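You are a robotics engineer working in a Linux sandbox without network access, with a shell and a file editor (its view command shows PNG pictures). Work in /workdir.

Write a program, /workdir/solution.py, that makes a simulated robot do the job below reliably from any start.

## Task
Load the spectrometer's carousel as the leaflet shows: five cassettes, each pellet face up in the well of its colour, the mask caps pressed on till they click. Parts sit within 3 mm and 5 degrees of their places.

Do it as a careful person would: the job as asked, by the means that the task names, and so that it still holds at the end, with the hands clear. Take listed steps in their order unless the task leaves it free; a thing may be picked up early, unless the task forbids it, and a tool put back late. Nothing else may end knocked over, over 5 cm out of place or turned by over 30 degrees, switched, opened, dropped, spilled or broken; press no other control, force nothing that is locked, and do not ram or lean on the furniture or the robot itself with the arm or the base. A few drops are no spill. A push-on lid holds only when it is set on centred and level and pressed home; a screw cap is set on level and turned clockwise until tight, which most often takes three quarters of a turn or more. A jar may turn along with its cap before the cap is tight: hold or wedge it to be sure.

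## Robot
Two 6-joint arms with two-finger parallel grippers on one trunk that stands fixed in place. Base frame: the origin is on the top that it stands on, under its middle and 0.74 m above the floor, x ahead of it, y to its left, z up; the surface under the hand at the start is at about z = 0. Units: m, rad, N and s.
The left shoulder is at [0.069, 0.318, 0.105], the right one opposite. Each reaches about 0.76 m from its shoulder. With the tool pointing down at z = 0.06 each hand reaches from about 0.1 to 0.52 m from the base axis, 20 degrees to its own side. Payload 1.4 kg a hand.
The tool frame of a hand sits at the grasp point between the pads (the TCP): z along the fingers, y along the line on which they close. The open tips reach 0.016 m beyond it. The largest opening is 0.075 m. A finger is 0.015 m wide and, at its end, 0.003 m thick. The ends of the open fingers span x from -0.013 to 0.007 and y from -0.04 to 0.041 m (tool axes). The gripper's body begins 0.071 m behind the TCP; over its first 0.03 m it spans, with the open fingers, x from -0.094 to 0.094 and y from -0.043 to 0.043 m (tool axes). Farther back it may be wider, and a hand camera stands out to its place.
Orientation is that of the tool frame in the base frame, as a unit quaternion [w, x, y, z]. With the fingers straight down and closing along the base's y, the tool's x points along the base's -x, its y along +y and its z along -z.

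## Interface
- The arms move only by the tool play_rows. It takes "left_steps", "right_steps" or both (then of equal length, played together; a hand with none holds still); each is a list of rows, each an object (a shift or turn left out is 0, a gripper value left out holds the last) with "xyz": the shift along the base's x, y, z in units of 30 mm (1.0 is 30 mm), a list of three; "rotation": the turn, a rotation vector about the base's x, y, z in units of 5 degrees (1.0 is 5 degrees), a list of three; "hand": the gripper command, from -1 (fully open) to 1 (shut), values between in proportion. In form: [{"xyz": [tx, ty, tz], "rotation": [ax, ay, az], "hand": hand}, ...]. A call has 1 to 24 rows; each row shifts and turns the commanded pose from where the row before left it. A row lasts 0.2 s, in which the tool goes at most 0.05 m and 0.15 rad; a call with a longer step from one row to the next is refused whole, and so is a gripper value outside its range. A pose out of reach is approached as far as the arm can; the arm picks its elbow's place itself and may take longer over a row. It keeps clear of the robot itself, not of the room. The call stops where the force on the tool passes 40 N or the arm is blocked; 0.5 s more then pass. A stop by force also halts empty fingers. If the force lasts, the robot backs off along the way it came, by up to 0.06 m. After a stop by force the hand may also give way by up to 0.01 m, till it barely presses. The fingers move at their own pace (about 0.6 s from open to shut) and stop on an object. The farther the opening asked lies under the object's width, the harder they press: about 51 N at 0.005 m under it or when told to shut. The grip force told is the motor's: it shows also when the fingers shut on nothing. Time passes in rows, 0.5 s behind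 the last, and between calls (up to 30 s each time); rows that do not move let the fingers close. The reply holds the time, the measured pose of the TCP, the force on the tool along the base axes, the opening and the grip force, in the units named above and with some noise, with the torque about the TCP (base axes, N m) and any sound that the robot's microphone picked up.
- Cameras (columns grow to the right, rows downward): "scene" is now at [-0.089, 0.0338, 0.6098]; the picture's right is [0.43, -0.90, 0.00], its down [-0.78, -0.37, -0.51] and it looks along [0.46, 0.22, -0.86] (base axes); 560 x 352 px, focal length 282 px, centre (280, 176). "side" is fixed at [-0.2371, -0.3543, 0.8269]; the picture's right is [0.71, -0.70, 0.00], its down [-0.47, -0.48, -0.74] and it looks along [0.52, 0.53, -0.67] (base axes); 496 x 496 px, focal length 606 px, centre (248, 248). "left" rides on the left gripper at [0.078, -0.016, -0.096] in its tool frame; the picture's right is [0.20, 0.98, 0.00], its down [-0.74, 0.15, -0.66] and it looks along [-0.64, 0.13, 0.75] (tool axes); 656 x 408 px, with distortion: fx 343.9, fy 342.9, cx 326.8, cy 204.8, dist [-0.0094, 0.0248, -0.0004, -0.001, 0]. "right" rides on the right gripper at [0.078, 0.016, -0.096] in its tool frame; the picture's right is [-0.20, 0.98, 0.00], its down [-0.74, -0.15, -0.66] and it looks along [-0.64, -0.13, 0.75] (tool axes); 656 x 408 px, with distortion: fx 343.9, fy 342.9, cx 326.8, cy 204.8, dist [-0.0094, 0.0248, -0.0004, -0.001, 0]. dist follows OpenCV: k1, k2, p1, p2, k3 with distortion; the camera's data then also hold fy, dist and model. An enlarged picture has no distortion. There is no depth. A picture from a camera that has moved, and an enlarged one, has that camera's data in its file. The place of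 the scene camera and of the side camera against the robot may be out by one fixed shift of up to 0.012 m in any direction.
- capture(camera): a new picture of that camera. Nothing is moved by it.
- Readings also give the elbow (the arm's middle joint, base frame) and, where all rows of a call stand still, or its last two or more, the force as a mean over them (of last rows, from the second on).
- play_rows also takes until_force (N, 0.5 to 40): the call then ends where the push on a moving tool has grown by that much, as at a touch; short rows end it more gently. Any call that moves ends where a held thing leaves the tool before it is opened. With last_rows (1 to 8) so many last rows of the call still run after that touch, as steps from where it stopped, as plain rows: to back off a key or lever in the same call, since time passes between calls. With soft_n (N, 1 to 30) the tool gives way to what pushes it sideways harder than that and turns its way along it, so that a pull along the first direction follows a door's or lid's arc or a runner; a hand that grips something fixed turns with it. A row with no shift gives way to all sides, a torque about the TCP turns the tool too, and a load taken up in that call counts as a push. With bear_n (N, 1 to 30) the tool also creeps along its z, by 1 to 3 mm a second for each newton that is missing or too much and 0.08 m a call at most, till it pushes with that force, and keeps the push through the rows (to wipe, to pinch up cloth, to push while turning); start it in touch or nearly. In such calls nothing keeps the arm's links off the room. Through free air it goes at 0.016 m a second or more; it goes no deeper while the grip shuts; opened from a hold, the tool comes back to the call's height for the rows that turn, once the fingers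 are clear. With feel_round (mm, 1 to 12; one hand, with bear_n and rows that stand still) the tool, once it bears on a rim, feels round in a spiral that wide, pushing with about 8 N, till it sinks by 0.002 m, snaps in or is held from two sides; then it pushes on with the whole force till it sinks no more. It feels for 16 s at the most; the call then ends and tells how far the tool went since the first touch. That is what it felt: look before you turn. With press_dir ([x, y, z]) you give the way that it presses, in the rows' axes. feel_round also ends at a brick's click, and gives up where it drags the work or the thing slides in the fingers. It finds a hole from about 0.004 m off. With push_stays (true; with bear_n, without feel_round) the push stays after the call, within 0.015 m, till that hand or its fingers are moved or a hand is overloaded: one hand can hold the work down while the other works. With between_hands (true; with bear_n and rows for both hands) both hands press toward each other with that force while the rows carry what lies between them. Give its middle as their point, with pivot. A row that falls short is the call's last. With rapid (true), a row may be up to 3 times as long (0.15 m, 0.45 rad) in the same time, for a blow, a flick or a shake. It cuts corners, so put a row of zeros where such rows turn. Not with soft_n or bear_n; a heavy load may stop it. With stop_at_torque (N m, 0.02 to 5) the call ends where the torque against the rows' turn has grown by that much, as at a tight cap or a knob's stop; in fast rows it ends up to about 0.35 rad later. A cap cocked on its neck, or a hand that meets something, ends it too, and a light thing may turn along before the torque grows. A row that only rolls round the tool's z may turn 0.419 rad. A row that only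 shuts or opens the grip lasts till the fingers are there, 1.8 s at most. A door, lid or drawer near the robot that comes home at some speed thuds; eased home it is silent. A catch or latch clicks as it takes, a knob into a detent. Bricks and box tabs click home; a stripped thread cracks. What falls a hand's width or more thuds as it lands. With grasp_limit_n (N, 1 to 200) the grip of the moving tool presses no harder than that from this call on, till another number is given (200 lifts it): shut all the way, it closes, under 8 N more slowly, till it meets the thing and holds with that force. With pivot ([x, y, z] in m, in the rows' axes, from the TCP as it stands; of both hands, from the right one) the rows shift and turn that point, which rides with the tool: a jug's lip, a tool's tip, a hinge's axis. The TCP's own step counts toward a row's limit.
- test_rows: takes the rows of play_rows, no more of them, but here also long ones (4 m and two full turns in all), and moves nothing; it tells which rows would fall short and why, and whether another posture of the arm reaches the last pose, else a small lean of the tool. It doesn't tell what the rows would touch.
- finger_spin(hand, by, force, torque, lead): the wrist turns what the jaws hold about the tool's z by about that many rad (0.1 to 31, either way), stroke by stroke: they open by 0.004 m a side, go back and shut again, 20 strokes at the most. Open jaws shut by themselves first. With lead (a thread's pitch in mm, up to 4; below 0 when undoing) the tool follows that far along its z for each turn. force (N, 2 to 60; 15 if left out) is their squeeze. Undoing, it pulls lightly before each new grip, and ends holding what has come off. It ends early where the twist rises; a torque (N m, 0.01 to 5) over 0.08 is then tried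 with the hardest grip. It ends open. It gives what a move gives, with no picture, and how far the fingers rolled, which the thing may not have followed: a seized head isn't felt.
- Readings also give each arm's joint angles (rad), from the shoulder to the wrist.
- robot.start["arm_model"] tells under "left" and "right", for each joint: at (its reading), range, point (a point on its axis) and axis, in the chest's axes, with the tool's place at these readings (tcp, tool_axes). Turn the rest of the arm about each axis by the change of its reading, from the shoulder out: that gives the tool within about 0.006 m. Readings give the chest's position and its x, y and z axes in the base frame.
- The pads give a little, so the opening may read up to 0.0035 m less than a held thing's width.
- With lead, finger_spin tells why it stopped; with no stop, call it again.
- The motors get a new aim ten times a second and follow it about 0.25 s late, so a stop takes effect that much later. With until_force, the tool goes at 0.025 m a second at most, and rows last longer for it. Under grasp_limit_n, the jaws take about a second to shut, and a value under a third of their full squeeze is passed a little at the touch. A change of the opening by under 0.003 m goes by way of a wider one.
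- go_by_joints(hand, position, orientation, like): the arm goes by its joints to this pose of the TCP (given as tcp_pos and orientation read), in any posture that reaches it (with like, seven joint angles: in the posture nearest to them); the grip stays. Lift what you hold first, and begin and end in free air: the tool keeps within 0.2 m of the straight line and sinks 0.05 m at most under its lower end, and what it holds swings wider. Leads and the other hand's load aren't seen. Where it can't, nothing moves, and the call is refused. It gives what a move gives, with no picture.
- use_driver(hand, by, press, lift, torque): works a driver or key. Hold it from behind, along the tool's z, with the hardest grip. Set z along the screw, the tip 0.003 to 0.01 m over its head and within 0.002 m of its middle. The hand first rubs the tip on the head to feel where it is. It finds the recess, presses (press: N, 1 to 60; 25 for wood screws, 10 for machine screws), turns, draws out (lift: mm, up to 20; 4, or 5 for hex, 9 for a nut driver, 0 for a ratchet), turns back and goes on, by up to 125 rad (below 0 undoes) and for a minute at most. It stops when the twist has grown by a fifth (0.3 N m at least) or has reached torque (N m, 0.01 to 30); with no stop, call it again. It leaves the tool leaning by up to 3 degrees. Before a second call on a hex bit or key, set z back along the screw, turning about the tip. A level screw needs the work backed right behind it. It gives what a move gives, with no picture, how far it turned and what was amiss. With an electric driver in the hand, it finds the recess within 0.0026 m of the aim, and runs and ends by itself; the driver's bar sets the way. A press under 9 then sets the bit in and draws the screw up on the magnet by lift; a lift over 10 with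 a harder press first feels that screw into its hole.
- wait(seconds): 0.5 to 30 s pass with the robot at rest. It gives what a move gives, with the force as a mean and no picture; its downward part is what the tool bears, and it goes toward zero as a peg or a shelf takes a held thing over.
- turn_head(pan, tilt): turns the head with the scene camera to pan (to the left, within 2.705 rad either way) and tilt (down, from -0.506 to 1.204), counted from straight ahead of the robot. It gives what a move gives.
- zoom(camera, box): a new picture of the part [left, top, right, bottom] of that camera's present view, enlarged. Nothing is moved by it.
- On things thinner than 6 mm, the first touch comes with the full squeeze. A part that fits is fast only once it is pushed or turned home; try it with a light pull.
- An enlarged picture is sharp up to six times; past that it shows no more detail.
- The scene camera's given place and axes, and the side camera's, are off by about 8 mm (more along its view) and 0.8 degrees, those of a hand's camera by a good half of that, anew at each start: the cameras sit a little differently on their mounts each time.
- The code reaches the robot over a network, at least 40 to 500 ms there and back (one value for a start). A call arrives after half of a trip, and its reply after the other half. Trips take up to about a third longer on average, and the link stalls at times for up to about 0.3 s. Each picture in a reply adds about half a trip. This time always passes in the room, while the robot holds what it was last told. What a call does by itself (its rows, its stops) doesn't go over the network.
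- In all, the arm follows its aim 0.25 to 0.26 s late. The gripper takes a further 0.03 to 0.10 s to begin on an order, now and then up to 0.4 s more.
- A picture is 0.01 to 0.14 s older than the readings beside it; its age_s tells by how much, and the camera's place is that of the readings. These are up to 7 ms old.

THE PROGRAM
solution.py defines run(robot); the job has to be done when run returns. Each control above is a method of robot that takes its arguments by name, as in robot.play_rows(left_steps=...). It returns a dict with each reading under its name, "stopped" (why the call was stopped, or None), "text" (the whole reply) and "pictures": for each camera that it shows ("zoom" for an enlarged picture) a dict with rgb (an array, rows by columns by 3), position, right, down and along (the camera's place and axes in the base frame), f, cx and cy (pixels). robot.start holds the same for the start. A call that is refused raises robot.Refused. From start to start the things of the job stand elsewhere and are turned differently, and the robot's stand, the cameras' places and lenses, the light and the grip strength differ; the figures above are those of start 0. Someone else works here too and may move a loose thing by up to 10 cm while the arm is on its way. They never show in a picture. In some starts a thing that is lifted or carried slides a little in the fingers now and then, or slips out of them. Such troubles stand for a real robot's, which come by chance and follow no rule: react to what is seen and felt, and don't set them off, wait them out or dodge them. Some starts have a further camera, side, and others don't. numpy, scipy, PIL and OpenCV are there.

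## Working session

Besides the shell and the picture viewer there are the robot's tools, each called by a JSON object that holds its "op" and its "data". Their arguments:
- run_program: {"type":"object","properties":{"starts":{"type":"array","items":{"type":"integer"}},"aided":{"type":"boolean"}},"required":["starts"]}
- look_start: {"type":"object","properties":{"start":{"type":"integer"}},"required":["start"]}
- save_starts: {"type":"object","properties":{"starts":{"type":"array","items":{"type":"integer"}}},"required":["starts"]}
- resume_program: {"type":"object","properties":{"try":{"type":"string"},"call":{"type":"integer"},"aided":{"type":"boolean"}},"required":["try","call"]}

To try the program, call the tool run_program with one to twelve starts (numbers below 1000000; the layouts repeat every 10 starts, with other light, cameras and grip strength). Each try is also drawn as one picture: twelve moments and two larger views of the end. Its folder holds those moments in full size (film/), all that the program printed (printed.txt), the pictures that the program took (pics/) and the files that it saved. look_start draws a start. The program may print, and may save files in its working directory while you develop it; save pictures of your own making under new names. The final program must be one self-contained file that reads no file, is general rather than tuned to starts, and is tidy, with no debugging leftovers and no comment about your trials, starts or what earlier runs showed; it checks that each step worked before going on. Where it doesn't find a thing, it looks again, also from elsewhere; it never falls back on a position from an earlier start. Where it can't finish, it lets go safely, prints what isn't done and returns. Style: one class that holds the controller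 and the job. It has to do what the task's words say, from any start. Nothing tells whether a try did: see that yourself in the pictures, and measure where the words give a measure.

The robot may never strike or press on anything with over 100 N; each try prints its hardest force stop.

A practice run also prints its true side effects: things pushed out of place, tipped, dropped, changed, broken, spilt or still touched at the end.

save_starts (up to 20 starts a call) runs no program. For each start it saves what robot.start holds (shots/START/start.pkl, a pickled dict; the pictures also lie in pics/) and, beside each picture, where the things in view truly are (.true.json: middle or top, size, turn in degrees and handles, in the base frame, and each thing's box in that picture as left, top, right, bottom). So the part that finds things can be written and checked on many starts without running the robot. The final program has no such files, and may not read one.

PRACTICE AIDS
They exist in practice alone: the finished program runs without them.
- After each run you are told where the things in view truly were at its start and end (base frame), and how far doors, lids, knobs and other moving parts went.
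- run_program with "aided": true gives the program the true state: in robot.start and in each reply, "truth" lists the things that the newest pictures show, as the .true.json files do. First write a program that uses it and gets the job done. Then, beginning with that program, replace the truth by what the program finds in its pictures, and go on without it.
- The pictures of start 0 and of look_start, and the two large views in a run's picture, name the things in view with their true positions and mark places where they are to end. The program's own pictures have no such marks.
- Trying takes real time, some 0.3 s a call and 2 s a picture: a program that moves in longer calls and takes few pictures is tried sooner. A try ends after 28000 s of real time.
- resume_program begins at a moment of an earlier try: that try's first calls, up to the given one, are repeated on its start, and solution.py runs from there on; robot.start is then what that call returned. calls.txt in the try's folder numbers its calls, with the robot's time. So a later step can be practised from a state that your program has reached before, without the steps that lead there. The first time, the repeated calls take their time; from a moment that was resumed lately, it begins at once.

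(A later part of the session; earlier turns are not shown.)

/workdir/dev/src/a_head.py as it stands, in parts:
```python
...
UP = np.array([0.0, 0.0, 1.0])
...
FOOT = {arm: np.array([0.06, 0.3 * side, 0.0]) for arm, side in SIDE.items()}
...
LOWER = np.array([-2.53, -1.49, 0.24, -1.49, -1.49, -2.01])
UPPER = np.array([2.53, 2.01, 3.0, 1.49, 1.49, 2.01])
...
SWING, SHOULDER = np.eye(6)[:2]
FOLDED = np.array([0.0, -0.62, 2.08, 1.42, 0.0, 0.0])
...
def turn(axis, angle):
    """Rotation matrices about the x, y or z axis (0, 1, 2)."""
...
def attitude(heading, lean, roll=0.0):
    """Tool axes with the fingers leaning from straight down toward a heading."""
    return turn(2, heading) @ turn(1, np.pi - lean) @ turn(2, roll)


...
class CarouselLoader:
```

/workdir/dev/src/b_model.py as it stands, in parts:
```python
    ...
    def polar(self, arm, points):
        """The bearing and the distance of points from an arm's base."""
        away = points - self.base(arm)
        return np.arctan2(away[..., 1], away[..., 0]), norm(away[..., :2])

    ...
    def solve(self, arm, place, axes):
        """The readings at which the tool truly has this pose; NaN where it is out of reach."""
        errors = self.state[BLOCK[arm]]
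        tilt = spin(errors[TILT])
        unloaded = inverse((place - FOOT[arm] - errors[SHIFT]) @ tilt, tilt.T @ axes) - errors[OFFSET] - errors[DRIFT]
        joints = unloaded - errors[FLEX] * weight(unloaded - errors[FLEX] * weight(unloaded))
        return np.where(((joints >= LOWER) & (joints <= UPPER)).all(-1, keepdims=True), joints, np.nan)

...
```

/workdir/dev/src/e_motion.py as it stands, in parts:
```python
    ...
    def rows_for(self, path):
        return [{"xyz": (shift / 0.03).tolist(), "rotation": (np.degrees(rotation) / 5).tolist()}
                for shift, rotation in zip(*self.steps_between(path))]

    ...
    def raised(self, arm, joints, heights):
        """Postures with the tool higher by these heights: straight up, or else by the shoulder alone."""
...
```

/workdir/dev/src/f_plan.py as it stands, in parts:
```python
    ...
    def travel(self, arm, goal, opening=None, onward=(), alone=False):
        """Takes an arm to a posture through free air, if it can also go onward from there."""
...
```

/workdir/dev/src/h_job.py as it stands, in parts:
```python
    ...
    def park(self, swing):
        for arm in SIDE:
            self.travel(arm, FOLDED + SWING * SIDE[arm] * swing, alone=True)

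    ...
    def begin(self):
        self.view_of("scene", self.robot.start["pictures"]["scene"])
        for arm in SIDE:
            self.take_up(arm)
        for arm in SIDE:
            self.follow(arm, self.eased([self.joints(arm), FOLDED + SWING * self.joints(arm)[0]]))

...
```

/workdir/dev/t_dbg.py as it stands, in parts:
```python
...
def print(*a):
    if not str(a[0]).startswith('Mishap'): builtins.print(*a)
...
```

```bash
cd /workdir/dev; cat src/g_skill.py src/h_job.py src/z_run.py
```

```text
    # ---------------------------------------------------------------- handling the parts

    def lookouts(self, stance, thing, floor):
        """Postures above a stance from which the hand's camera sees a thing, the best first."""
        arm, cylinders = stance.arm, self.obstacles()
        above = self.raised(arm, stance.joints, self.headroom(arm, stance.joints, floor))[0]
        place, axes = self.pose(arm, above)
        aside = unit(np.cross(UP, axes[:, 2] - axes[:, 0]))
        shifts = np.array([ahead * np.cross(aside, UP) + side * aside + up * UP for up in (0, 0.04)
                           for ahead in (0, -0.03, 0.03, -0.06, 0.06) for side in (0, -0.035, 0.035)])
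        postures = self.solve(arm, place + shifts, np.tile(axes, (len(shifts), 1, 1)))
        opening = self.reading[arm + "_opening"] if self.held[arm] else stance.opening
        costs = self.risks(arm, postures, opening, cylinders) + 25 * norm(shifts)
        others = [self.cylinder(other) for other in self.things if other is not thing]
        for k in np.flatnonzero(np.isfinite(costs)):
            view = self.preview(arm, postures[k])
            self.cover_fingers(view, opening)
            points, _, _, shown = self.outline(view, thing.kind, self.foot(thing), thing.axis)
            shown &= ~self.shadowed(view, points, self.screens(view) + others)
            costs[k] += 20 * max(0, 0.7 - shown.mean()) ** 2 + 2 * (1 - shown.mean()) - 3 * unit(view.eye - self.top(thing))[2]
            if self.gaps(arm, np.linspace(postures[k], above, 4), opening, cylinders)[0].min() < 0.003:
                costs[k] = np.inf
        found = []
        while len(found) < 3 and np.isfinite(costs.min()):
            found.append(postures[costs.argmin()])
            costs[norm(shifts - shifts[costs.argmin()]) < 0.045] = np.inf
        return found or [above]

    def hover(self, stance, thing, floor=CRUISE, discover=()):
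        """Goes above a stance and looks for a thing, from up to three sides; returns the last view."""
        arm, expected = stance.arm, self.foot(thing)
        for lookout in self.lookouts(stance, thing, floor):
            self.travel(arm, lookout, None if self.held[arm] else stance.opening, [stance.joints])
            self.check_hold(arm)
            view = self.look(arm, discover, focus=expected)
            if thing in view.seen or thing not in self.things:
                break
        return view

    def lower(self, arm, goal, height):
        """Goes over a posture, then straight down to a height above it."""
        start = max(height, self.pose(arm)[0][2] - self.pose(arm, goal)[0][2])
        heights = height + (start - height) * np.linspace(1, 0, 4 + int((start - height) / 0.008)) ** 1.5
        path = self.raised(arm, goal, heights)
        self.follow(arm, [*self.eased([self.joints(arm), path[0]]), *path[1:]])

    def sight(self, plan):
        """Hovers over the part of a plan and finds it afresh; returns how far its place was off."""
        part = plan.hold.part
        expected = self.foot(part)
        if part not in self.hover(plan, part, max(CRUISE, self.top(part)[2] + 0.019), ORDER).seen:
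            self.lose(part)
            raise RuntimeError(f"a {part.kind} isn't where it was")
        return self.foot(part) - expected

    def pick(self, grasp):
        arm, hold, part = grasp.arm, grasp.hold, grasp.hold.part
        self.sight(grasp)
        form, foot, axes = KINDS[part.kind], self.foot(part), self.pose(arm, grasp.joints)[1]
        goal, cylinders = self.solve(arm, foot - axes @ hold.foot, axes), self.around(part)
        if self.risks(arm, goal[None], grasp.opening, cylinders)[0] > grasp.cost + 3:
            raise RuntimeError(f"a {part.kind} needs another grasp")
        height = form.height - form.hold + 0.004
        self.lower(arm, goal, height)
        place, axes = self.pose(arm, self.raised(arm, goal, height)[0])
        self.settle(arm, hold.foot, place + axes @ hold.foot, 0.2 * (grasp.opening - 2 * form.radius))
        self.lower(arm, goal, 0)
        self.settle(arm, hold.foot, foot, 0.0012)
        if abs(self.grip(arm, 0) + 0.0013 - 2 * form.radius) > 0.003:
            self.grip(arm, grasp.opening)
            self.set_down(part, foot, 0.01)
            raise RuntimeError(f"the fingers missed a {part.kind}")
        place, axes = self.pose(arm)
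        self.held[arm] = Record(part=part, foot=(foot - place) @ axes * (1, 0, 1), aside=grasp.aside,
                                axis=unit(part.axis @ axes * (1, 0, 1)))
        self.forget(part)
        away = sum((unit(foot - (x, y, foot[2])) for x, y, radius, low, top in cylinders
                    if np.hypot(*(foot[:2] - (x, y))) < radius + form.radius + 0.003 and low < 0.03 and top > foot[2] + 0.005),
                   np.zeros(3))
        beside = self.solve(arm, place + 0.005 * unit(away) + 0.0005 * UP, axes)
        if away.any() and np.isfinite(beside).all():
            self.follow(arm, np.linspace(self.joints(arm), beside, 3)[1:])
        self.rise(arm, max(CRUISE, foot[2] + 0.04))
        self.check_hold(arm)

    def check_hold(self, arm):
        if self.held[arm] and self.reading[arm + "_opening"] < 0.008:
            raise RuntimeError(f"a {self.held[arm].part.kind} slipped out of the fingers")

    def drag(self, plan):
        arm, part = plan.arm, plan.hold.part
        shift = self.sight(plan)
        place, axes = self.pose(arm, plan.joints)
        path = self.solve(arm, place + shift + np.linspace(0, 1, 9)[:, None] * plan.stroke, np.tile(axes, (9, 1, 1)))
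        if not np.isfinite(path).all():
            raise RuntimeError(f"a {part.kind} needs another stroke")
        self.lower(arm, path[0], 0.01)
        place, axes = self.pose(arm, self.raised(arm, path[0], 0.01)[0])
        self.settle(arm, PAD, place + axes @ PAD, 0.002)
        self.follow(arm, [*self.raised(arm, path[0], [0.006, 0.003]), *path], push=-KINDS[part.kind].drag * UP)
        self.set_down(part, self.foot(part) + 0.7 * plan.stroke, 0.012)
        self.rise(arm)

    def measure_hold(self, view):
        """Finds in a picture how the part lies in the fingers."""
        arm = view.camera
        hold, (place, axes) = self.held[arm], self.pose(arm)
        form, (foot, axis) = KINDS[hold.part.kind], self.held_pose(arm)
        fit = self.fit(view, hold.part.kind, foot, axis, lean=0.06)
        if not fit or fit.quality < 0.5:
            raise RuntimeError(f"the {hold.part.kind} in the fingers isn't recognised")
        miss = fit.top - foot - form.height * axis
        known = np.eye(3) * (0.0008 if norm(miss) < 0.0025 else 0.004) ** 2
        top = fit.top - fit.spread @ np.linalg.solve(known + fit.spread, miss)
        hold.axis = unit(fit.axis @ axes * (1, 0, 1))
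        hold.foot = (top - place) @ axes - form.height * hold.axis

    def release(self, stance, foot, spread, floor=CRUISE):
        """Opens the fingers round a part that stands at a place and lifts the hand off it."""
        arm, part = stance.arm, stance.hold.part
        self.send(arm, [self.joints(arm)])
        self.grip(arm, stance.opening)
        self.held[arm] = None
        self.set_down(part, foot, spread)
        self.rise(arm, floor)

    def set_aside(self, arm):
        stance = self.plan_aside(arm)
        if not stance:
            raise RuntimeError("there is no free place on the table")
        self.travel(arm, self.raised(arm, stance.joints, self.headroom(arm, stance.joints))[0], onward=[stance.joints])
        self.check_hold(arm)
        self.look(arm, ORDER, focus=stance.foot)
        if self.gaps(arm, stance.joints[None], stance.opening, self.obstacles())[0] < 0.0005:
            raise RuntimeError("a place on the table is no longer free")
        self.lower(arm, stance.joints, 0.002)
        self.follow(arm, [stance.joints], push=-0.5 * UP)
        self.release(stance, self.held_pose(arm)[0] * (1, 1, 0), 0.004)
        self.look(arm)

    def insert(self, arm, well):
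        hold, part = self.held[arm], self.held[arm].part
        form, stance = KINDS[part.kind], self.placing(hold, well)
        below = (well.stack or [well])[-1]
        floor = max(self.top(below)[2] + 0.024, CRUISE)
        view = self.hover(stance, below, floor)
        self.measure_hold(view)
        if below not in view.seen:
            well.suspect = True
            raise RuntimeError(f"the {below.kind} of the {well.colour} well isn't seen")
        stance = self.placing(hold, well)
        if not stance:
            raise RuntimeError(f"the {part.kind} lies awkwardly in the fingers")
        seat = np.r_[self.foot(below if part.kind != "cap" else well.stack[0])[:2], form.seat]
        axes = self.pose(arm, stance.joints)[1]
        goal = self.solve(arm, seat - axes @ hold.foot, axes)
        for entry in form.entries:
            self.enter(arm, goal, seat, entry - form.seat)
        self.seat(arm, goal, seat)
        part.well = well
        well.stack.append(part)
        floor = max(floor, form.seat + form.height + 0.012)
        self.release(stance, seat, 0.004, floor)
        self.check_seat(stance, well, floor)

    def enter(self, arm, goal, seat, height):
        """Aims the held part at a guide whose mouth is at a height above its seat, and starts it in."""
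        point, reach = self.held[arm].foot, self.polar(arm, seat)[1] - 0.02
        mouth = self.raised(arm, goal, height - 0.001)[0]
        self.lower(arm, mouth - 0.005 / reach * SHOULDER, 0)
        ahead = self.settle(arm, point, seat + (height - 0.001) * UP, 0.0005, ahead=0.005 / reach)
        ahead += min(0.004, height - 0.001) / reach
        self.follow(arm, self.joints(arm) + np.linspace(0.25, 1, 4)[:, None] * ahead * SHOULDER)

    def seat(self, arm, goal, seat):
        """Lowers the held part onto its seat; a cap is pressed until it clicks."""
        kind, self.snapped = self.held[arm].part.kind, False
        height = self.held_pose(arm)[0][2] - seat[2]
        if height > 0.003:
            self.follow(arm, self.raised(arm, goal, np.linspace(height, 0, 2 + int(height / 0.004))[1:]))
        for force in (4, 10, 16, 24) if kind == "cap" else (1,):
            self.follow(arm, [self.joints(arm)], push=-force * UP)
            if self.snapped and force > 4:
                break
        if self.held_pose(arm)[0][2] > seat[2] + 0.0035 and not self.snapped:
            raise RuntimeError(f"the {kind} didn't go in")

    def check_seat(self, stance, well, floor):
        """Looks whether the part that was put in last sits centred and level; if not, it is loose again."""
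        part = well.stack[-1]
        seat = self.foot(well.stack[1] if part.kind == "pellet" else well)
        view = self.look(stance.arm)
        if part not in view.seen:
            view = self.hover(stance, part, floor)
        if part in view.seen:
            fit = self.fit(view, part.kind, part.fit.foot, part.fit.axis, view.screens, lean=0.2) or part.fit
            if norm((self.foot(part) - seat)[:2]) < 0.0028 and norm(fit.axis[:2]) < 0.06:
                return
        part.well = None
        well.stack.pop()
        raise RuntimeError(f"the {part.kind} in the {well.colour} well doesn't sit right")

    # ---------------------------------------------------------------- the job

    def missing(self):
        """The kinds of which fewer than five are known."""
        known = [thing.kind for thing in self.things] + [hold.part.kind for hold in self.held.values() if hold]
        return [kind for kind in ("cap", "support", "body", "pellet", "well") if known.count(kind) < 5]

    def park(self, swing):
        for arm in SIDE:
            self.travel(arm, FOLDED + SWING * SIDE[arm] * swing, alone=True)

    def survey(self, swing):
        """Folds both arms aside and looks over the whole table with the scene camera."""
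        self.park(swing)
        size = np.array(self.robot.start["pictures"]["scene"]["rgb"].shape[1::-1])
        half = size / 2 * min(1, self.robot.start["pictures"]["scene"]["f"] / 620)
        middle = np.r_[size / 2 - half, size / 2 + half]
        low = np.r_[size[0] / 2 - 1.3 * half[0], size[1] - 2.6 * half[1], size[0] / 2 + 1.3 * half[0], size[1]]
        tiles = [(pan, 1.17, middle) for pan in (0.55, -0.55)] + [(pan, 0.76, middle) for pan in (-1.2, -0.6, 0, 0.6, 1.2)]
        tiles += [(1.6, 1.17, middle), (1.4, 1.2, low), (-1.4, 1.2, low), (-1.6, 1.17, middle)]
        for pan, tilt, box in tiles:
            self.reading = self.robot.turn_head(pan=pan, tilt=tilt)
            self.look("scene", ("cap", "support", "body", "pellet", "well"),
                      [int(edge) for edge in np.clip(box, 0, np.tile(size, 2))])
        if self.loose("well"):
            self.reading = self.robot.turn_head(pan=float(np.arctan2(*self.carousel()[1::-1])), tilt=0.95)

    def viewpoints(self, arm, bearings, reaches, headings):
        """The postures above the table, at all these combinations, that are clear of everything."""
        bearing, reach, heading = (grid.ravel() for grid in np.meshgrid(bearings, reaches, headings, indexing="ij"))
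        places = self.base(arm) + reach[:, None] * turn(2, bearing)[..., 0] + 0.135 * UP
        joints = self.solve(arm, places, attitude(bearing + heading, np.interp(reach, (0.3, 0.5), (0.05, 0.3))))
        joints = joints[np.isfinite(joints).all(-1)]
        if len(joints):
            known, unknown, _ = self.gaps(arm, joints, WIDEST, self.obstacles())
            joints = joints[(known > 0.015) & (unknown > 0.015)]
        return joints

    def calibrate(self, arm):
        """Shows a hand's camera the known things from several postures, which tells the arm's errors."""
        if arm in self.calibrated:
            return
        bearing, reach = self.polar(arm, self.carousel())
        reaches, views = min(reach, 0.44) * np.array([1, 0.85, 0.7, 0.55]), []
        postures = [FOLDED + SWING * bearing]
        for swing, heading in ((0, 0), (-0.25, 0.9), (0.25, -0.9)):
            postures += list(self.viewpoints(arm, bearing + swing, reaches, heading)[:1])
        for posture in postures:
            self.travel(arm, posture, WIDEST)
            views.append(self.look(arm, self.missing()))
        self.find_fingertips(views)
        self.calibrated.append(arm)

    def explore(self):
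        """Looks with a hand's camera at the part of the table where most is still in doubt."""
        self.searches += 1
        table = np.zeros(self.bare.shape, np.uint8)
        cv2.fillConvexPoly(table, cv2.convexHull(cv2.findNonZero(np.uint8(self.bare))), 1)
        doubt = self.doubt * table * (self.in_reach(GROUND) & ~self.taken())
        cells = np.argsort(-doubt, axis=None)[:1500]
        points, doubt, plans = GROUND.reshape(-1, 3)[cells] + 0.01 * UP, doubt.ravel()[cells], []
        for arm in SIDE:
            screens = [cylinder for cylinder in self.obstacles() if cylinder[4] > 0.015]
            for joints in self.viewpoints(arm, np.arange(-2.4, 2.5, 0.3), (0.17, 0.3, 0.45), (0, -0.9, 0.9, -1.6, 1.6)):
                view = self.preview(arm, joints)
                pixels, depth = self.project(view, points)
                shown = (depth > 0.05) & (norm(points - view.eye) < 0.45) & self.open_at(view, pixels, 30)
                shown &= (pixels[:, 1] < 0.45 * view.size[1]) | (abs(pixels[:, 0] / view.size[0] - 0.5) > 0.35)
                gain = doubt[shown][~self.shadowed(view, points[shown], screens)].sum()
                gain *= (1 if arm in self.calibrated else 0.3) / (4 + norm(joints - self.joints(arm)))
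                shunned = any(other == arm and norm(joints - posture) < 0.1 for other, posture in self.shunned)
                plans.append(Record(arm=arm, joints=joints, cost=-gain * (not shunned)))
        plan = self.cheapest(plans)
        self.shunned.append((plan.arm, plan.joints))
        self.calibrate(plan.arm)
        self.travel(plan.arm, plan.joints, WIDEST)
        self.look(plan.arm, self.missing())

    def next_wells(self):
        """The kind of part that is due, and the wells that lack it, the far ones first."""
        wells = sorted(self.loose("well"), key=lambda well: -self.polar(self.main_arm(), self.foot(well))[1])
        stage = min(len(well.stack) for well in wells)
        return (ORDER[stage], [well for well in wells if len(well.stack) == stage]) if stage < len(ORDER) else (None, [])

    def fetch(self, kind, wells):
        """Takes up a part that is due, or makes one easier to take."""
        main = self.main_arm()
        parts = sorted(self.loose(kind), key=lambda part: part.failures + self.polar(main, self.foot(part))[1])
        parts = [part for part in parts if part.height > 0.005] or parts
        pairs = [(part, well) for well in wells for part in parts if part.colour in ("plain", well.colour)]
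        if not pairs:
            return self.explore()
        plan = next(filter(None, (self.plan(part, well) for part, well in pairs[:5])), None)
        plan = plan or next(filter(None, (self.plan_clearing(part) for part, _ in pairs[:5])), None)
        if not plan:
            raise RuntimeError(f"no hand can get at a {kind}")
        if plan.arm not in self.calibrated:
            return self.calibrate(plan.arm)
        try:
            (self.pick if plan.stroke is None else self.drag)(plan)
        except RuntimeError:
            self.shunned.append((plan.arm, plan.joints))
            plan.hold.part.failures += 1
            raise

    def deliver(self, arm, kind, wells):
        """Puts the held part in its well, or on the table where it has to be gripped anew."""
        hold = self.held[arm]
        wells = [well for well in wells if hold.part.kind == kind and hold.part.colour in ("plain", well.colour)]
        well = not hold.aside and next((well for well in wells if self.placing(hold, well)), None)
        if not well:
            return self.set_aside(arm)
        try:
            self.insert(arm, well)
        except RuntimeError:
            hold.part.failures += 1
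            hold.aside = hold.part.failures % 3 == 0
            raise

    def recover(self):
        """Lifts both hands clear after a mishap and notes what has left the fingers."""
        for arm in SIDE:
            if self.held[arm] and self.reading[arm + "_opening"] < 0.008:
                self.doubt += np.exp(-(norm(GROUND - self.pose(arm)[0] * (1, 1, 0)) / 0.12) ** 2)
                self.held[arm] = None
            over = len(self.loose("well")) == 5 and norm((self.pose(arm)[0] - self.carousel())[:2]) < DISC_RADIUS
            self.rise(arm, 0.09 if over else CRUISE)

    def advance(self):
        """Does the next thing that the job needs."""
        arm = next((arm for arm in SIDE if self.held[arm]), None)
        if not self.loose("well"):
            self.surveys += 1
            self.survey((0.3, 1.1, 1.7)[self.surveys % 3])
        elif self.main_arm() not in self.calibrated:
            self.calibrate(self.main_arm())
        elif "well" in self.missing() or (self.missing() and self.searches < 10 and not arm):
            self.explore()
        elif arm:
            self.deliver(arm, *self.next_wells())
        else:
            self.fetch(*self.next_wells())

    def loaded(self):
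        return sum(len(well.stack) for well in self.loose("well"))

    def attempt(self, action, *arguments):
        """Runs an action; after a mishap it lifts the hands clear. Tells whether it went through."""
        try:
            action(*arguments)
            return True
        except (RuntimeError, self.robot.Refused) as error:
            print(f"Mishap: {error}")
            if action != self.recover:
                self.attempt(self.recover)
            return False

    def begin(self):
        self.view_of("scene", self.robot.start["pictures"]["scene"])
        for arm in SIDE:
            self.take_up(arm)
        for arm in SIDE:
            self.follow(arm, self.eased([self.joints(arm), FOLDED + SWING * self.joints(arm)[0]]))

    def finish(self):
        """Sets down what is still held, takes the hands away and tells what is left undone."""
        for arm in SIDE:
            for _ in range(3):
                if self.held[arm]:
                    self.attempt(self.set_aside, arm)
        self.attempt(self.park, 1.1)
        stacks = {well.colour: well.stack for well in self.loose("well")}
        for colour in TONES:
            lacking = ORDER[len(stacks.get(colour, ())):]
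            if lacking:
                print(f"Not done: the {colour} well lacks its {', '.join(lacking)}.")

    def load(self):
        self.attempt(self.begin)
        best = idle = 0
        while best < len(TONES) * len(ORDER) and idle < PATIENCE:
            self.attempt(self.advance)
            best, idle = (self.loaded(), 0) if self.loaded() > best else (best, idle + 1)
        self.finish()


def run(robot):
    CarouselLoader(robot).load()
```

```bash
cd /workdir/dev; sed -n 250,276p src/c_vision.py; cat t_dbg.py ld.py sub.py build.sh rec.sh f.sh; cat t_e1.py | head -60
```

```text
        angles = np.radians(np.arange(0, 360, 10))[:, None]
        return centre + radius * (np.cos(angles) * first + np.sin(angles) * np.cross(axis, first))

    def colour_of(self, view, fit, screens=(), strict=True):
        """The colour of a fitted thing, or None where it doesn't look like its kind."""
        radii = (KINDS[fit.kind].face, 0.0125)[:1 + (fit.kind == "pellet")]
        points = np.vstack([self.circle(fit.top, radius, fit.axis) for radius in radii])
        face = self.sample(view, view.tone, points[~self.shadowed(view, points, screens)])
        if len(face) < 6:
            return None
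        if fit.kind not in ("well", "pellet"):
            return "plain" if self.tinted(face, fit.kind).mean() > 0.4 else None
        scale = (0.33, 0.27, 0.5) if strict else (0.45, 0.38, 0.9)
        misses = {name: norm((face - tone) / scale) for name, tone in TONES.items()}
        name = min(TONES, key=lambda name: np.median(misses[name]))
        if name == "white" and np.percentile(face[:, 2], 70) < (0.0 if strict else -0.3):
            return None
        if strict and fit.kind == "pellet" and np.median(abs(face[:, 2] - np.median(face[:, 2]))) > 0.09:
            return None
        return name if np.mean(misses[name] < 1) > (0.7 if fit.kind == "pellet" else 0.35) else None

    def table_around(self, view, fit):
        """The share of table among what shows round a thing's foot."""
        form = KINDS[fit.kind]
        ring = self.circle(fit.foot, form.radius + 0.007)
        ring = ring[~self.shadowed(view, ring, [(*fit.foot[:2], form.radius + 0.002, fit.foot[2], fit.top[2])])]
        return self.sample(view, view.table, ring).sum() / max(len(ring), 1)


import pickle,time,traceback,zlib
np.set_printoptions(precision=1,suppress=True,linewidth=200)
class Spy:
    def __init__(s,robot,L): s.r=robot; s.L=L; s.start=robot.start; s.Refused=robot.Refused; s.n=0; s.calls=[]; s.truth=robot.start.get('truth') or []
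    def __getattr__(s,name):
        f=getattr(s.r,name)
        def g(**k):
            s.n+=1; r=f(**k)
            if r.get('truth') and name!='test_rows': s.truth=r['truth']
            if 'pictures' in r and r['pictures']: s.pic=r['pictures']
            if name=='play_rows' and (r['stopped'] or 'heard' in r['text'] and 'snap' not in r['text']): s.L.say('   !! %s | %s'%(r['stopped'],[l for l in r['text'].split('\n') if 'heard' in l]),True)
            if name=='play_rows': s.calls.append((s.n,s.L.tag,len(list(k.values())[0]),{a:b for a,b in r.items() if a not in('pictures','text','truth')}))
            return r
        return g
class Debug(CarouselLoader):
    def __init__(s,robot):
        s.tag=''; s.t0=time.time(); s.out=open('trace.txt','w'); s.logf=open('log.pkl','wb'); s.views=0; s.depth=0
        pickle.dump(robot.start,s.logf); super().__init__(Spy(robot,s))
    def say(s,t,loud=False):
        t='[%d v%d] %s'%(s.robot.n,s.views,t); s.out.write(t+'\n'); s.out.flush()
        if loud: print(t[:170])
    def snap(s):
        d={k:v for k,v in s.__dict__.items() if k not in('robot','out','logf','last_view','reading')}
        for k in('doubt','inland','votes'): d[k]=np.float16(d[k])
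        d['last_view']={k:v and Record(joints=getattr(v,'joints',None)) for k,v in s.last_view.items()}
        d['reading']={k:v for k,v in s.reading.items() if k not in('pictures','truth','arm_model')}
        return zlib.compress(pickle.dumps(d),1)
    def picture(s,camera,box=None):
        st=s.snap(); v=super().picture(camera,box); pic=dict(s.robot.pic['zoom' if box else camera]); pic['png']=cv2.imencode('.png',pic.pop('rgb'))[1]
        pickle.dump(dict(cam=camera,tag=s.tag,pic=pic,state=st,truth=s.robot.truth,call=s.robot.n),s.logf); s.logf.flush(); s.views+=1
        return v
    def name(s,t): return '%s%s%s'%('' if t.colour=='plain' else t.colour+' ',t.kind,s.foot(t)[:2]*1e3)
    def look(s,camera,discover=(),box=None,focus=None):
        before=list(s.things); v=super().look(camera,discover,box,focus)
        s.say('  look %s seen %d new %s lost %s missing %s'%(camera,len(v.seen),[s.name(t) for t in s.things if t not in before] if camera!='scene' else '',[s.name(t) for t in before if t not in s.things],s.missing()))
        return v
    def near(s,p,kind):
        T=[t for t in s.robot.truth if kind in t['name'].replace('pellet support','support')]
        if not T: return ''
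        t=min(T,key=lambda t:norm(np.array(t['centre'])-p)); return 'truth%s tilt %s'%(np.array(t['centre'])*1e3,t['tilt']) if norm(np.array(t['centre'])-p)<.05 else ''
    def desc(s,p):
        pl,ax=s.pose(p.arm,p.joints); return '%s %s cost %.1f lean %.2f open %.0f q %s'%(p.arm,s.name(p.hold.part),p.cost,np.arccos(-ax[2,2]),p.opening*1e3,np.degrees(p.joints).round())
    def pick(s,p):
        s.tag='pick'; s.say('PICK %s%s'%(s.desc(p),' ASIDE' if p.aside else '')); super().pick(p); h=s.held[p.arm]
        s.say('  held w %.1f foot err %s'%(s.reading[p.arm+'_opening']*1e3,(h.foot-p.hold.foot)*1e3))
    def drag(s,p):
        s.tag='drag'; s.say('DRAG %s stroke %s %s'%(s.desc(p),p.stroke*1e3,s.near(s.top(p.hold.part),p.hold.part.kind))); super().drag(p); s.say('  dragged '+s.near(s.top(p.hold.part),p.hold.part.kind))
    def sight(s,p):
        d=super().sight(p); s.say('  sight %s q %.2f %s'%(d*1e3,p.hold.part.fit.quality,s.near(s.top(p.hold.part),p.hold.part.kind))); return d
    def settle(s,arm,point,target,tol,ahead=0.0):
        def err(a): pl,ax=s.pose(arm,s.joints(arm)+a*SHOULDER); return (pl+ax@point-target)*1e3
        n=s.robot.n; e=err(ahead); a=super().settle(arm,point,target,tol,ahead); s.say('  settle %s -> %s in %d'%(e,err(a),s.robot.n-n)); return a
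    def measure_hold(s,view):
        h=s.held[view.camera]; f,a=h.foot.copy(),h.axis.copy(); super().measure_hold(view); p,ax=s.held_pose(view.camera)
        s.say('  hold dfoot %s daxis %s at %s %s'%((h.foot-f)*1e3,np.degrees(h.axis-a),(p+ax*KINDS[h.part.kind].height/2)*1e3,s.near(p,h.part.kind)))
    def insert(s,arm,well):
        s.tag='insert'; s.say('INSERT %s %s'%(s.held[arm].part.kind,s.name(well))); super().insert(arm,well)
    def enter(s,arm,goal,seat,height):
        super().enter(arm,goal,seat,height); s.say('  entered %s (mouth %.0f)'%((s.held_pose(arm)[0]-seat)*1e3,height*1e3))
    def seat(s,arm,goal,seat):
        try: super().seat(arm,goal,seat)
        finally: s.say('  seated %s snap %s F %s %s'%((s.held_pose(arm)[0]-seat)*1e3,s.snapped,s.reading[arm+'_ft_force'],s.near(seat+UP*.01,s.held[arm].part.kind)))
    def check_seat(s,stance,well,floor):
        part=well.stack[-1]
        try: super().check_seat(stance,well,floor)
        finally: s.say('  check off %s lean %s q %.2f %s'%((s.foot(part)-s.foot(well))[:2]*1e3,np.degrees(part.fit.axis[:2]),part.fit.quality,s.near(s.top(part),part.kind)))
    def set_aside(s,arm): s.tag='aside'; s.say('ASIDE'); super().set_aside(arm)
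    def explore(s): s.tag='explore'; s.say('EXPLORE %s'%s.missing()); super().explore()
    def calibrate(s,arm):
        if arm in s.calibrated: return
        s.tag='cal'; s.say('CALIBRATE '+arm); super().calibrate(arm); e=s.state[BLOCK[arm]]; s.say('  base %s off %s mount %s'%(e[SHIFT]*1e3,np.degrees(e[OFFSET]),e[MOUNT_SHIFT]*1e3))
    def recover(s): s.say('RECOVER '+traceback.format_exc().strip().split('\n')[-1][:200]); super().recover()
    def lookouts(s,st,thing,floor):
        t=time.time(); r=super().lookouts(st,thing,floor); p=s.pose(st.arm,st.joints)[0]; s.say('  lookouts %s %.1fs'%([(s.pose(st.arm,j)[0]-p)*1e3 for j in r],time.time()-t)); return r
import builtins
def print(*a):
    if not str(a[0]).startswith('Mishap'): builtins.print(*a)
def run(robot):
    L=Debug(robot)
    try: L.load()
    except Exception: L.say(traceback.format_exc()); print(traceback.format_exc()[-600:])
    L.say('END stacks %s real %.0f sim %.0f'%([len(w.stack) for w in L.loose('well')],time.time()-L.t0,L.reading['clock']),True)
    pickle.dump(L.robot.calls,open('calls.pkl','wb')); pickle.dump(L.snap(),open('end.pkl','wb'))
import pickle,glob,json,time,sys,os
sys.path.insert(0,'/workdir/dev')
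exec(compile(''.join(open(f).read() for f in sorted(glob.glob('/workdir/dev/src/*.py'))),'/workdir/solution.py','exec'))
from plot import grid
np.set_printoptions(precision=1,suppress=True,linewidth=200)
def load(name):
    D=pickle.load(open(glob.glob('/workdir/runs/%s/log.pkl'%name)[0],'rb'))
    for e in D['log']: e['pic']['rgb']=cv2.imdecode(e['pic'].pop('png'),1)
    return D
def draw(L,view,fits,k=1,lab=None):
    im=cv2.resize(view.rgb[:,:,::-1].copy(),None,fx=k,fy=k)
    im[cv2.resize(cv2.morphologyEx(view.covered,cv2.MORPH_GRADIENT,np.ones((2,2))),None,fx=k,fy=k)>0]=(0,255,0)
    for f in fits:
        _,px,_,sh=L.outline(view,f.kind,f.foot,f.axis); col={'well':(255,255,0),'body':(255,255,255),'support':(0,255,0),'pellet':(255,0,255),'cap':(0,0,255)}[f.kind]
        for p in px[sh]: cv2.circle(im,tuple(np.int32((p+.5)*k)),0 if k<2 else 1,col,-1)
        cv2.putText(im,'%s%d'%(f.kind[0],f.quality*100) if lab is None else lab(f),tuple(np.int32(L.project(view,f.top)[0]*k)),0,.45,col,1)
    return im
import zlib
def logs(name):
    f=open(glob.glob('/workdir/runs/%s/log.pkl'%name)[0],'rb'); start=pickle.load(f); E=[]
    while True:
        try: E.append(pickle.load(f))
        except EOFError: return start,E
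def restore(start,e):
    L=CarouselLoader(Record(start=start)); d=pickle.loads(zlib.decompress(e if isinstance(e,bytes) else e['state']))
    for k in('doubt','inland','votes'): d[k]=np.float64(d[k])
    L.__dict__.update(d)
    if isinstance(e,bytes): return L
    pic=dict(e['pic']); pic['rgb']=cv2.imdecode(pic.pop('png'),1); return L,L.view_of(e['cam'],pic)
def sub(f,a,b,n=1):
    f='/workdir/dev/src/'+f; s=open(f).read(); assert a in s,(f,a); open(f,'w').write(s.replace(a,b,n))
#!/bin/sh
# build.sh [tail.py]: assembles solution.py; with a tail, a practice version
cd /workdir/dev; cat src/*.py "$@" > ../solution.py; python3 -m py_compile ../solution.py && wc -l ../solution.py; rm -rf ../__pycache__
#!/bin/sh
# rec.sh run: mishaps of each start, runs of equal ones merged
cd /workdir/runs; for d in $1_*; do echo "== $d $(grep -c DRAG $d/trace.txt) drags $(grep -c '] ASIDE' $d/trace.txt) asides $(grep -c EXPLORE $d/trace.txt) explores $(tail -1 $d/trace.txt | cut -c1-70)"; grep -E 'RECOVER|!!|Error' $d/trace.txt | sed 's/RECOVER RuntimeError: //' | awk '{k=$0; sub(/^\[[^]]*\] */,"",k); k=substr(k,1,'${2:-130}'); if(k!=p){if(p!="")print "  " f, p, (n>1?"x" n:""); p=k; n=0; f=$1 $2} n++} END{if(p!="")print "  " f,p,(n>1?"x" n:"")}' | head -${3:-9}; done
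#!/bin/sh
# f.sh run_start first last [width]: trace lines of these calls
awk -v a=$2 -v b=$3 '{n=substr($1,2)+0; if(n>=a&&n<=b)print}' /workdir/runs/$1/trace.txt | grep -v -E "lookouts|look (left|right) seen [0-9]+ new \[\] lost \[\]" | cut -c1-${4:-150}

import pickle
def run(robot):
    L=CarouselLoader(robot); L.begin(); arm='left'; R=[]
    def post(e,z=.16):
        q=np.array([.62,0,e,0,0,0.]); 
        for s in np.arange(-.5,1.5,.002):
            q[1]=s; q[3]=np.pi-.9-s-e
            if forward(q)[0][-1,2]<z: return q.copy()
    for e in (1.6,1.0,.7,.55):
        g=post(e)
        try:
            L.follow(arm,L.eased([L.joints(arm),g]))
            for j in (3,2,1):
                for d in (0,-.02,-.04,-.06,-.04,-.02,0,.02,.04,.06,.04,.02,0):
                    c=g+d*np.eye(6)[j]; L.send(arm,[c]*4); R.append((e,j,c,{k:v for k,v in L.reading.items() if k not in('pictures','truth')}))
        except RuntimeError as x: print(e,j,d,str(x)[:80])
    pickle.dump(R,open('R.pkl','wb'))
```

```bash
cd /workdir; ls; ls runs | head -50; ls dev; ls runs/014_start19; cat dev/tv.py dev/tp.py dev/calls.py dev/hs.py
```

```text
dev
m.png
pics
runs
s.png
shots
solution.py
start0
002_start0
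003_start0
004_start0
005_start0
006_start0
007_start0
008_start0
009_start0
010_start0
011_start11
012_start10
012_start11
012_start12
012_start13
012_start14
012_start15
012_start16
012_start17
012_start18
012_start19
013_start10
014_start10
014_start11
014_start12
014_start13
014_start14
014_start15
014_start16
014_start17
014_start18
014_start19
015_start13
016_start18
017_start18
018_start18
ba.py
ba1.py
ba2.py
ba3.py
base0.py
base1.py
build.sh
calls.py
e1.py
e2.py
e3.py
e4.py
e5.py
e6.py
f.sh
f1.py
f2.py
hs.py
kin.py
km.py
lay.py
ld.py
plot.py
rec.sh
sh.py
src
sub.py
t_collect.py
t_dbg.py
t_e1.py
tc.py
tf.py
tm.py
to.py
tp.py
tq.py
tv.py
calls.pkl
calls.txt
end.pkl
film
film.png
log.pkl
pics
printed.txt
solution.py
trace.txt
"""tv.py run view... [-k kind] [-d]: replays views (numbered from 1 as in trace.txt)"""
from ld import *
a=sys.argv[1:]; kinds=a[a.index('-k')+1].split(',') if '-k' in a else []
start,E=logs(a[0]); ims=[]
for i in [int(x) for x in a[1:] if x.isdigit()]:
    L,v=restore(start,E[i-1]); things=list(L.things); L.observe(v,L.missing() or ORDER if '-d' in a else ()); F=[Record(kind=x.kind,foot=L.foot(x),top=L.top(x),axis=x.axis,quality=x.fit.quality) for x in v.seen]
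    for x in things:
        if x.kind in kinds and x not in v.seen:
            pts,_,_,sh=L.outline(v,x.kind,L.foot(x),x.axis); scr=v.screens+[L.cylinder(o) for o in things if o is not x]; share=np.mean(sh&~L.shadowed(v,pts,scr))
            if sh.mean()>.1:
                f=L.fit(v,x.kind,L.foot(x),x.axis,scr); print(i,x.kind,x.colour,L.foot(x)*1e3,'shown %.2f share %.2f'%(sh.mean(),share),f and ('q %.2f'%f.quality,L.colour_of(v,f,scr,False),(f.top-L.top(x))*1e3,'s %.1f'%L.correct(v,L.top(x),f.top,f.spread,x.slot,True)))
    if v.camera in SIDE and L.held[v.camera]:
        f=L.fit(v,L.held[v.camera].part.kind,*L.held_pose(v.camera),lean=.06); F+=[f] if f else []
    im=draw(L,v,F); cv2.putText(im,str(i),(5,20),0,.7,(0,255,255),2); ims.append(im)
cv2.imwrite('/tmp/a.png',grid(ims,min(3,len(ims))))
from ld import *
import multiprocessing as mp
np.set_printoptions(precision=2,suppress=True,linewidth=200)
def one(n):
    D=load('012_start%d'%n); L=CarouselLoader(Record(start=D['start'])); L.__dict__.update(pickle.load(open('/tmp/L%d.pkl'%n,'rb'))); out=['== %d'%n]; t=time.time()
    main=L.main_arm(); wells=sorted(L.loose('well'),key=lambda w:-L.polar(main,L.foot(w))[1])
    def d(p): 
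        if not p: return 'NONE'
        q=p.joints; pl,ax=L.pose(p.arm,q)
        return '%s %s c%.1f lean %.2f %s'%(p.arm[0],'drag' if p.stroke is not None else 'aside' if p.aside else 'direct',p.cost,np.arccos(-ax[2,2])*np.sign(getattr(p.hold,'lean',1)),q)
    for kind in ORDER:
        parts=sorted(L.loose(kind),key=lambda p:L.polar(main,L.foot(p))[1])
        for w in wells:
            P=[p for p in parts if p.colour in('plain',w.colour)]
            if not P: continue
            part=P[0]; parts.remove(part); p=L.plan(part,w); s=d(p)
            if not p: c=L.plan_clearing(part); s+=' clear '+(c.hold.part.kind if c else '')+d(c)
            if not p or p.cost>3.0: out.append(' %s %s r=%.3f %s'%(kind,L.foot(part)[:2],L.polar(main,L.foot(part))[1],s))
            L.set_down(part,np.r_[L.foot(w)[:2],KINDS[kind].seat],.001); part.well=w; w.stack.append(part)
    out.append(' t %.0f'%(time.time()-t))
    im=np.dstack([np.uint8(L.bare)*120,np.uint8(np.clip(L.inland*2000,0,255)),np.uint8(np.clip(L.doubt,0,1)*200)])[::-1,::-1]
    return '\n'.join(out),cv2.resize(im,None,fx=2,fy=2,interpolation=cv2.INTER_NEAREST)
if __name__=='__main__':
    with mp.Pool(2) as p: R=p.map(one,[int(a) for a in sys.argv[1:]])
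    for r in R: print(r[0])
    cv2.imwrite('/tmp/a.png',grid([r[1] for r in R],4))
"""calls.py run a b arm: joint readings and true tcp for play_rows calls"""
from ld import *
start,E=logs(sys.argv[1]); a,b=map(int,sys.argv[2:4]); arm=sys.argv[4]
e=[e for e in E if e['call']<=b][-1]; L,v=restore(start,e); L.observe(v)
C=pickle.load(open('/workdir/runs/%s/calls.pkl'%sys.argv[1],'rb'))
for n,tag,rows,r,*more in C:
    if a<=n<=b:
        L.reading=r; q=L.joints(arm); p,ax=L.pose(arm)
        print(n,tag,rows,'q',q*1e3,'tcp',p*1e3,'F',np.array(r[arm+'_ft_force']),'w %.1f'%(r[arm+'_opening']*1e3),r['stopped'] or '')
print(L.extra_lag[arm]*1e3)
"""hs.py run: held-part estimates against the truth, relative to the well"""
import re,glob,numpy as np,sys
np.set_printoptions(linewidth=220,suppress=True,precision=1)
V=lambda s:np.array(s.split(),float); rows=[]
for d in sorted(glob.glob('/workdir/runs/%s_*'%sys.argv[1])):
    lean=0
    for l in open(d+'/trace.txt'):
        if m:=re.search(r'PICK .* lean (\S+)',l): lean=float(m[1])
        if m:=re.search(r'INSERT (\w+)',l): kind=m[1]
        if m:=re.search(r'hold dfoot \[(.*?)\] daxis \[(.*?)\] at \[(.*?)\](.*)',l):
            df,da=V(m[1]),V(m[2]); t=re.search(r'tilt (\d+)',m[4])
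            rows.append((kind,np.linalg.norm(df),np.linalg.norm(da)))
            if np.linalg.norm(df)>1.8 or np.linalg.norm(da)>3: print(d[-2:],l.split(']')[0],kind,'lean',lean,'dfoot',df,'daxis',da,t and t[1])
for k in('body','support','pellet','cap'):
    r=np.array([x[1:] for x in rows if x[0]==k]); print(k,len(r),np.percentile(r,[50,90],axis=0).ravel())
```

```bash
cd /workdir; cat dev/lay.py; ls shots | head -40
```

```text
import pickle,numpy as np,cv2,json,glob
from base0 import *
from plot import grid
ims=[]
for i in range(10):
    s=pickle.load(open('../shots/%d/start.pkl'%i,'rb')); p=s['pictures']['scene']
    k=.004; X,Y=np.meshgrid(np.arange(1.1,-.5,-k),np.arange(1.2,-1.2,-k),indexing='ij')
    P=np.dstack([X,Y,0*X]); u=proj({a:np.array(b) for a,b in p.items() if a!='model'},P).astype(np.float32); u[((P-p['position'])@p['along'])<0]=-1
    im=cv2.remap(p['rgb'][:,:,::-1].copy(),u[...,0],u[...,1],cv2.INTER_LINEAR)
    px=lambda x,y:(int((1.2-y)/k),int((1.1-x)/k))
    T={}
    for f in glob.glob('../shots/%d/pics/*.true.json'%i)+glob.glob('../shots/%d/pics/*.true.json'%(i+10)):
        for t in json.load(open(f))['things']: T[tuple(t['centre'][:2])]=t['name']
    for c,n in T.items(): cv2.circle(im,px(*c),6,{'cassette body':(255,255,255),'pellet support':(255,128,0),'mask cap':(0,255,255)}.get(n,(255,0,255)),1)
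    for y in(.3,-.3):
        cv2.circle(im,px(.06,y),3,(0,0,255),-1); cv2.circle(im,px(.06,y),int(.68/k),(0,0,255),1)
    cv2.putText(im,'%d n=%d'%(i,len(T)),(5,20),0,.6,(0,255,0),2); ims.append(im)
cv2.imwrite('../m.png',grid(ims,3))
0
1
10
11
12
13
14
15
16
17
18
19
2
3
4
5
6
7
8
9
```

View /workdir/runs/014_start19/film.png

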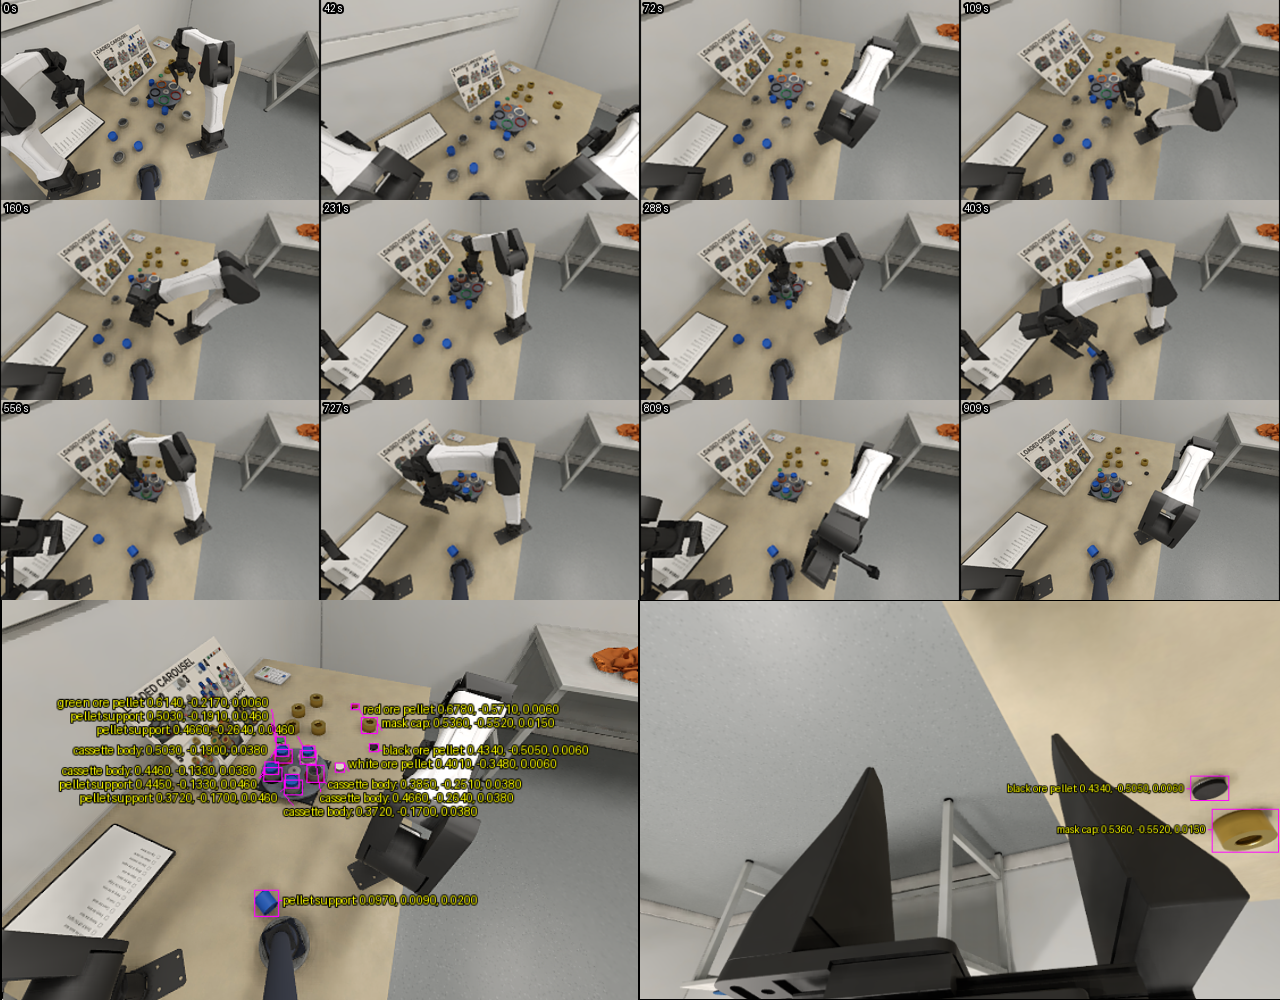

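```bash
cd /workdir/dev; cat > t_e2.py <<'EOF'

import pickle,time
def run(robot):
    L=CarouselLoader(robot); L.begin(); L.park(1.1); R=[]; rng=np.random.default_rng(int(abs(robot.start['left_tcp_pos'][0])*1e6)); t0=time.time()
    L.travel('left',FOLDED,alone=True)
    arm='left'; L.travel('right',FOLDED-1.1*SWING,alone=True)
    while time.time()-t0<420:
        zone=rng.integers(3)
        if zone==0: b=rng.uniform(-2.3,2.3); r=rng.uniform(.05,.2); p=FOOT[arm]+r*np.array([np.cos(b),np.sin(b),0])
        elif zone==1: p=np.array([rng.uniform(-.2,.15),rng.uniform(-.15,.15),0])
        else: p=np.array([rng.uniform(-.1,.25),rng.uniform(-.42,-.15),0])
        p[2]=rng.choice([.02,.02,.07,.11]); b=L.polar(arm,p)[0]
        ax=attitude(b+rng.uniform(-2.1,2.1),rng.uniform(-.6,1.)) if rng.random()<.6 else attitude(b+rng.uniform(-3.14,3.14),rng.uniform(0,1.2),rng.uniform(-3.14,3.14))
        q=L.solve(arm,p,ax)
        if not np.isfinite(q).all(): continue
        up=L.raised(arm,q,.08)[0]
        out=q.copy(); out[1:4]=FOLDED[1:4]+(.5,-.3,-.3)
        if zone==0:
            out=L.solve(arm,p+.16*turn(2,b)[:,0]+.05*UP,ax)
            if not np.isfinite(out).all(): continue
        elif zone==1: out=q+SWING*(1 if q[0]>-1.9 and rng.random()<.5 else 0)*.5-SHOULDER*.3+np.array([0,-.2,.3,0,0,0])
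        else: out=q+SWING*.4-SHOULDER*.2
        out=np.clip(out,LOWER,UPPER)
        path=[*np.linspace(L.command[arm],out,9)[1:],*np.linspace(out,q,17)[1:]]
        try: r=robot.test_rows(left_steps=L.rows_for([L.command[arm],*path]))
        except robot.Refused as e: continue
        R.append((zone,np.array(path),r['text']))
    pickle.dump(dict(R=R,reading={k:v for k,v in L.reading.items() if k not in('pictures','truth')}),open('R.pkl','wb')); print(len(R))
EOF
./build.sh t_e2.py; grep -h "fall short" /workdir/runs/014_start1[56]/trace.txt | cut -c1-400 | sort | uniq | head -5
```

```text
1524 ../solution.py
[150 v31] RECOVER RuntimeError: right hand would fall short: row 6 (row 6: the arm would meet the robot's body; short by 0.004 m and 0.017 rad; no clear posture reaches the last pose from here; it does with the tool tu
[161 v32] RECOVER RuntimeError: right hand would fall short: row 6, 7 (row 6: the arm would meet the other arm; short by 0.01 m and 0.017 rad; no clear posture reaches the last pose from here; it does with the tool tur
[164 v32] RECOVER RuntimeError: right hand would fall short: row 10 (row 10: the arm would meet the robot's body; short by 0.01 m and 0.017 rad; no clear posture reaches the last pose from here; it does with the tool t
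[179 v33] RECOVER RuntimeError: right hand would fall short: row 8 (row 8: the arm would meet the robot's body; short by 0.007 m and 0.017 rad; no clear posture reaches the last pose from here; it does with the tool tu
[501 v76] RECOVER RuntimeError: left hand would fall short: row 22 (row 22: the arm would meet the robot's body; short by 0.057 m and 0.0 rad; no clear posture reaches the last pose from here)
```

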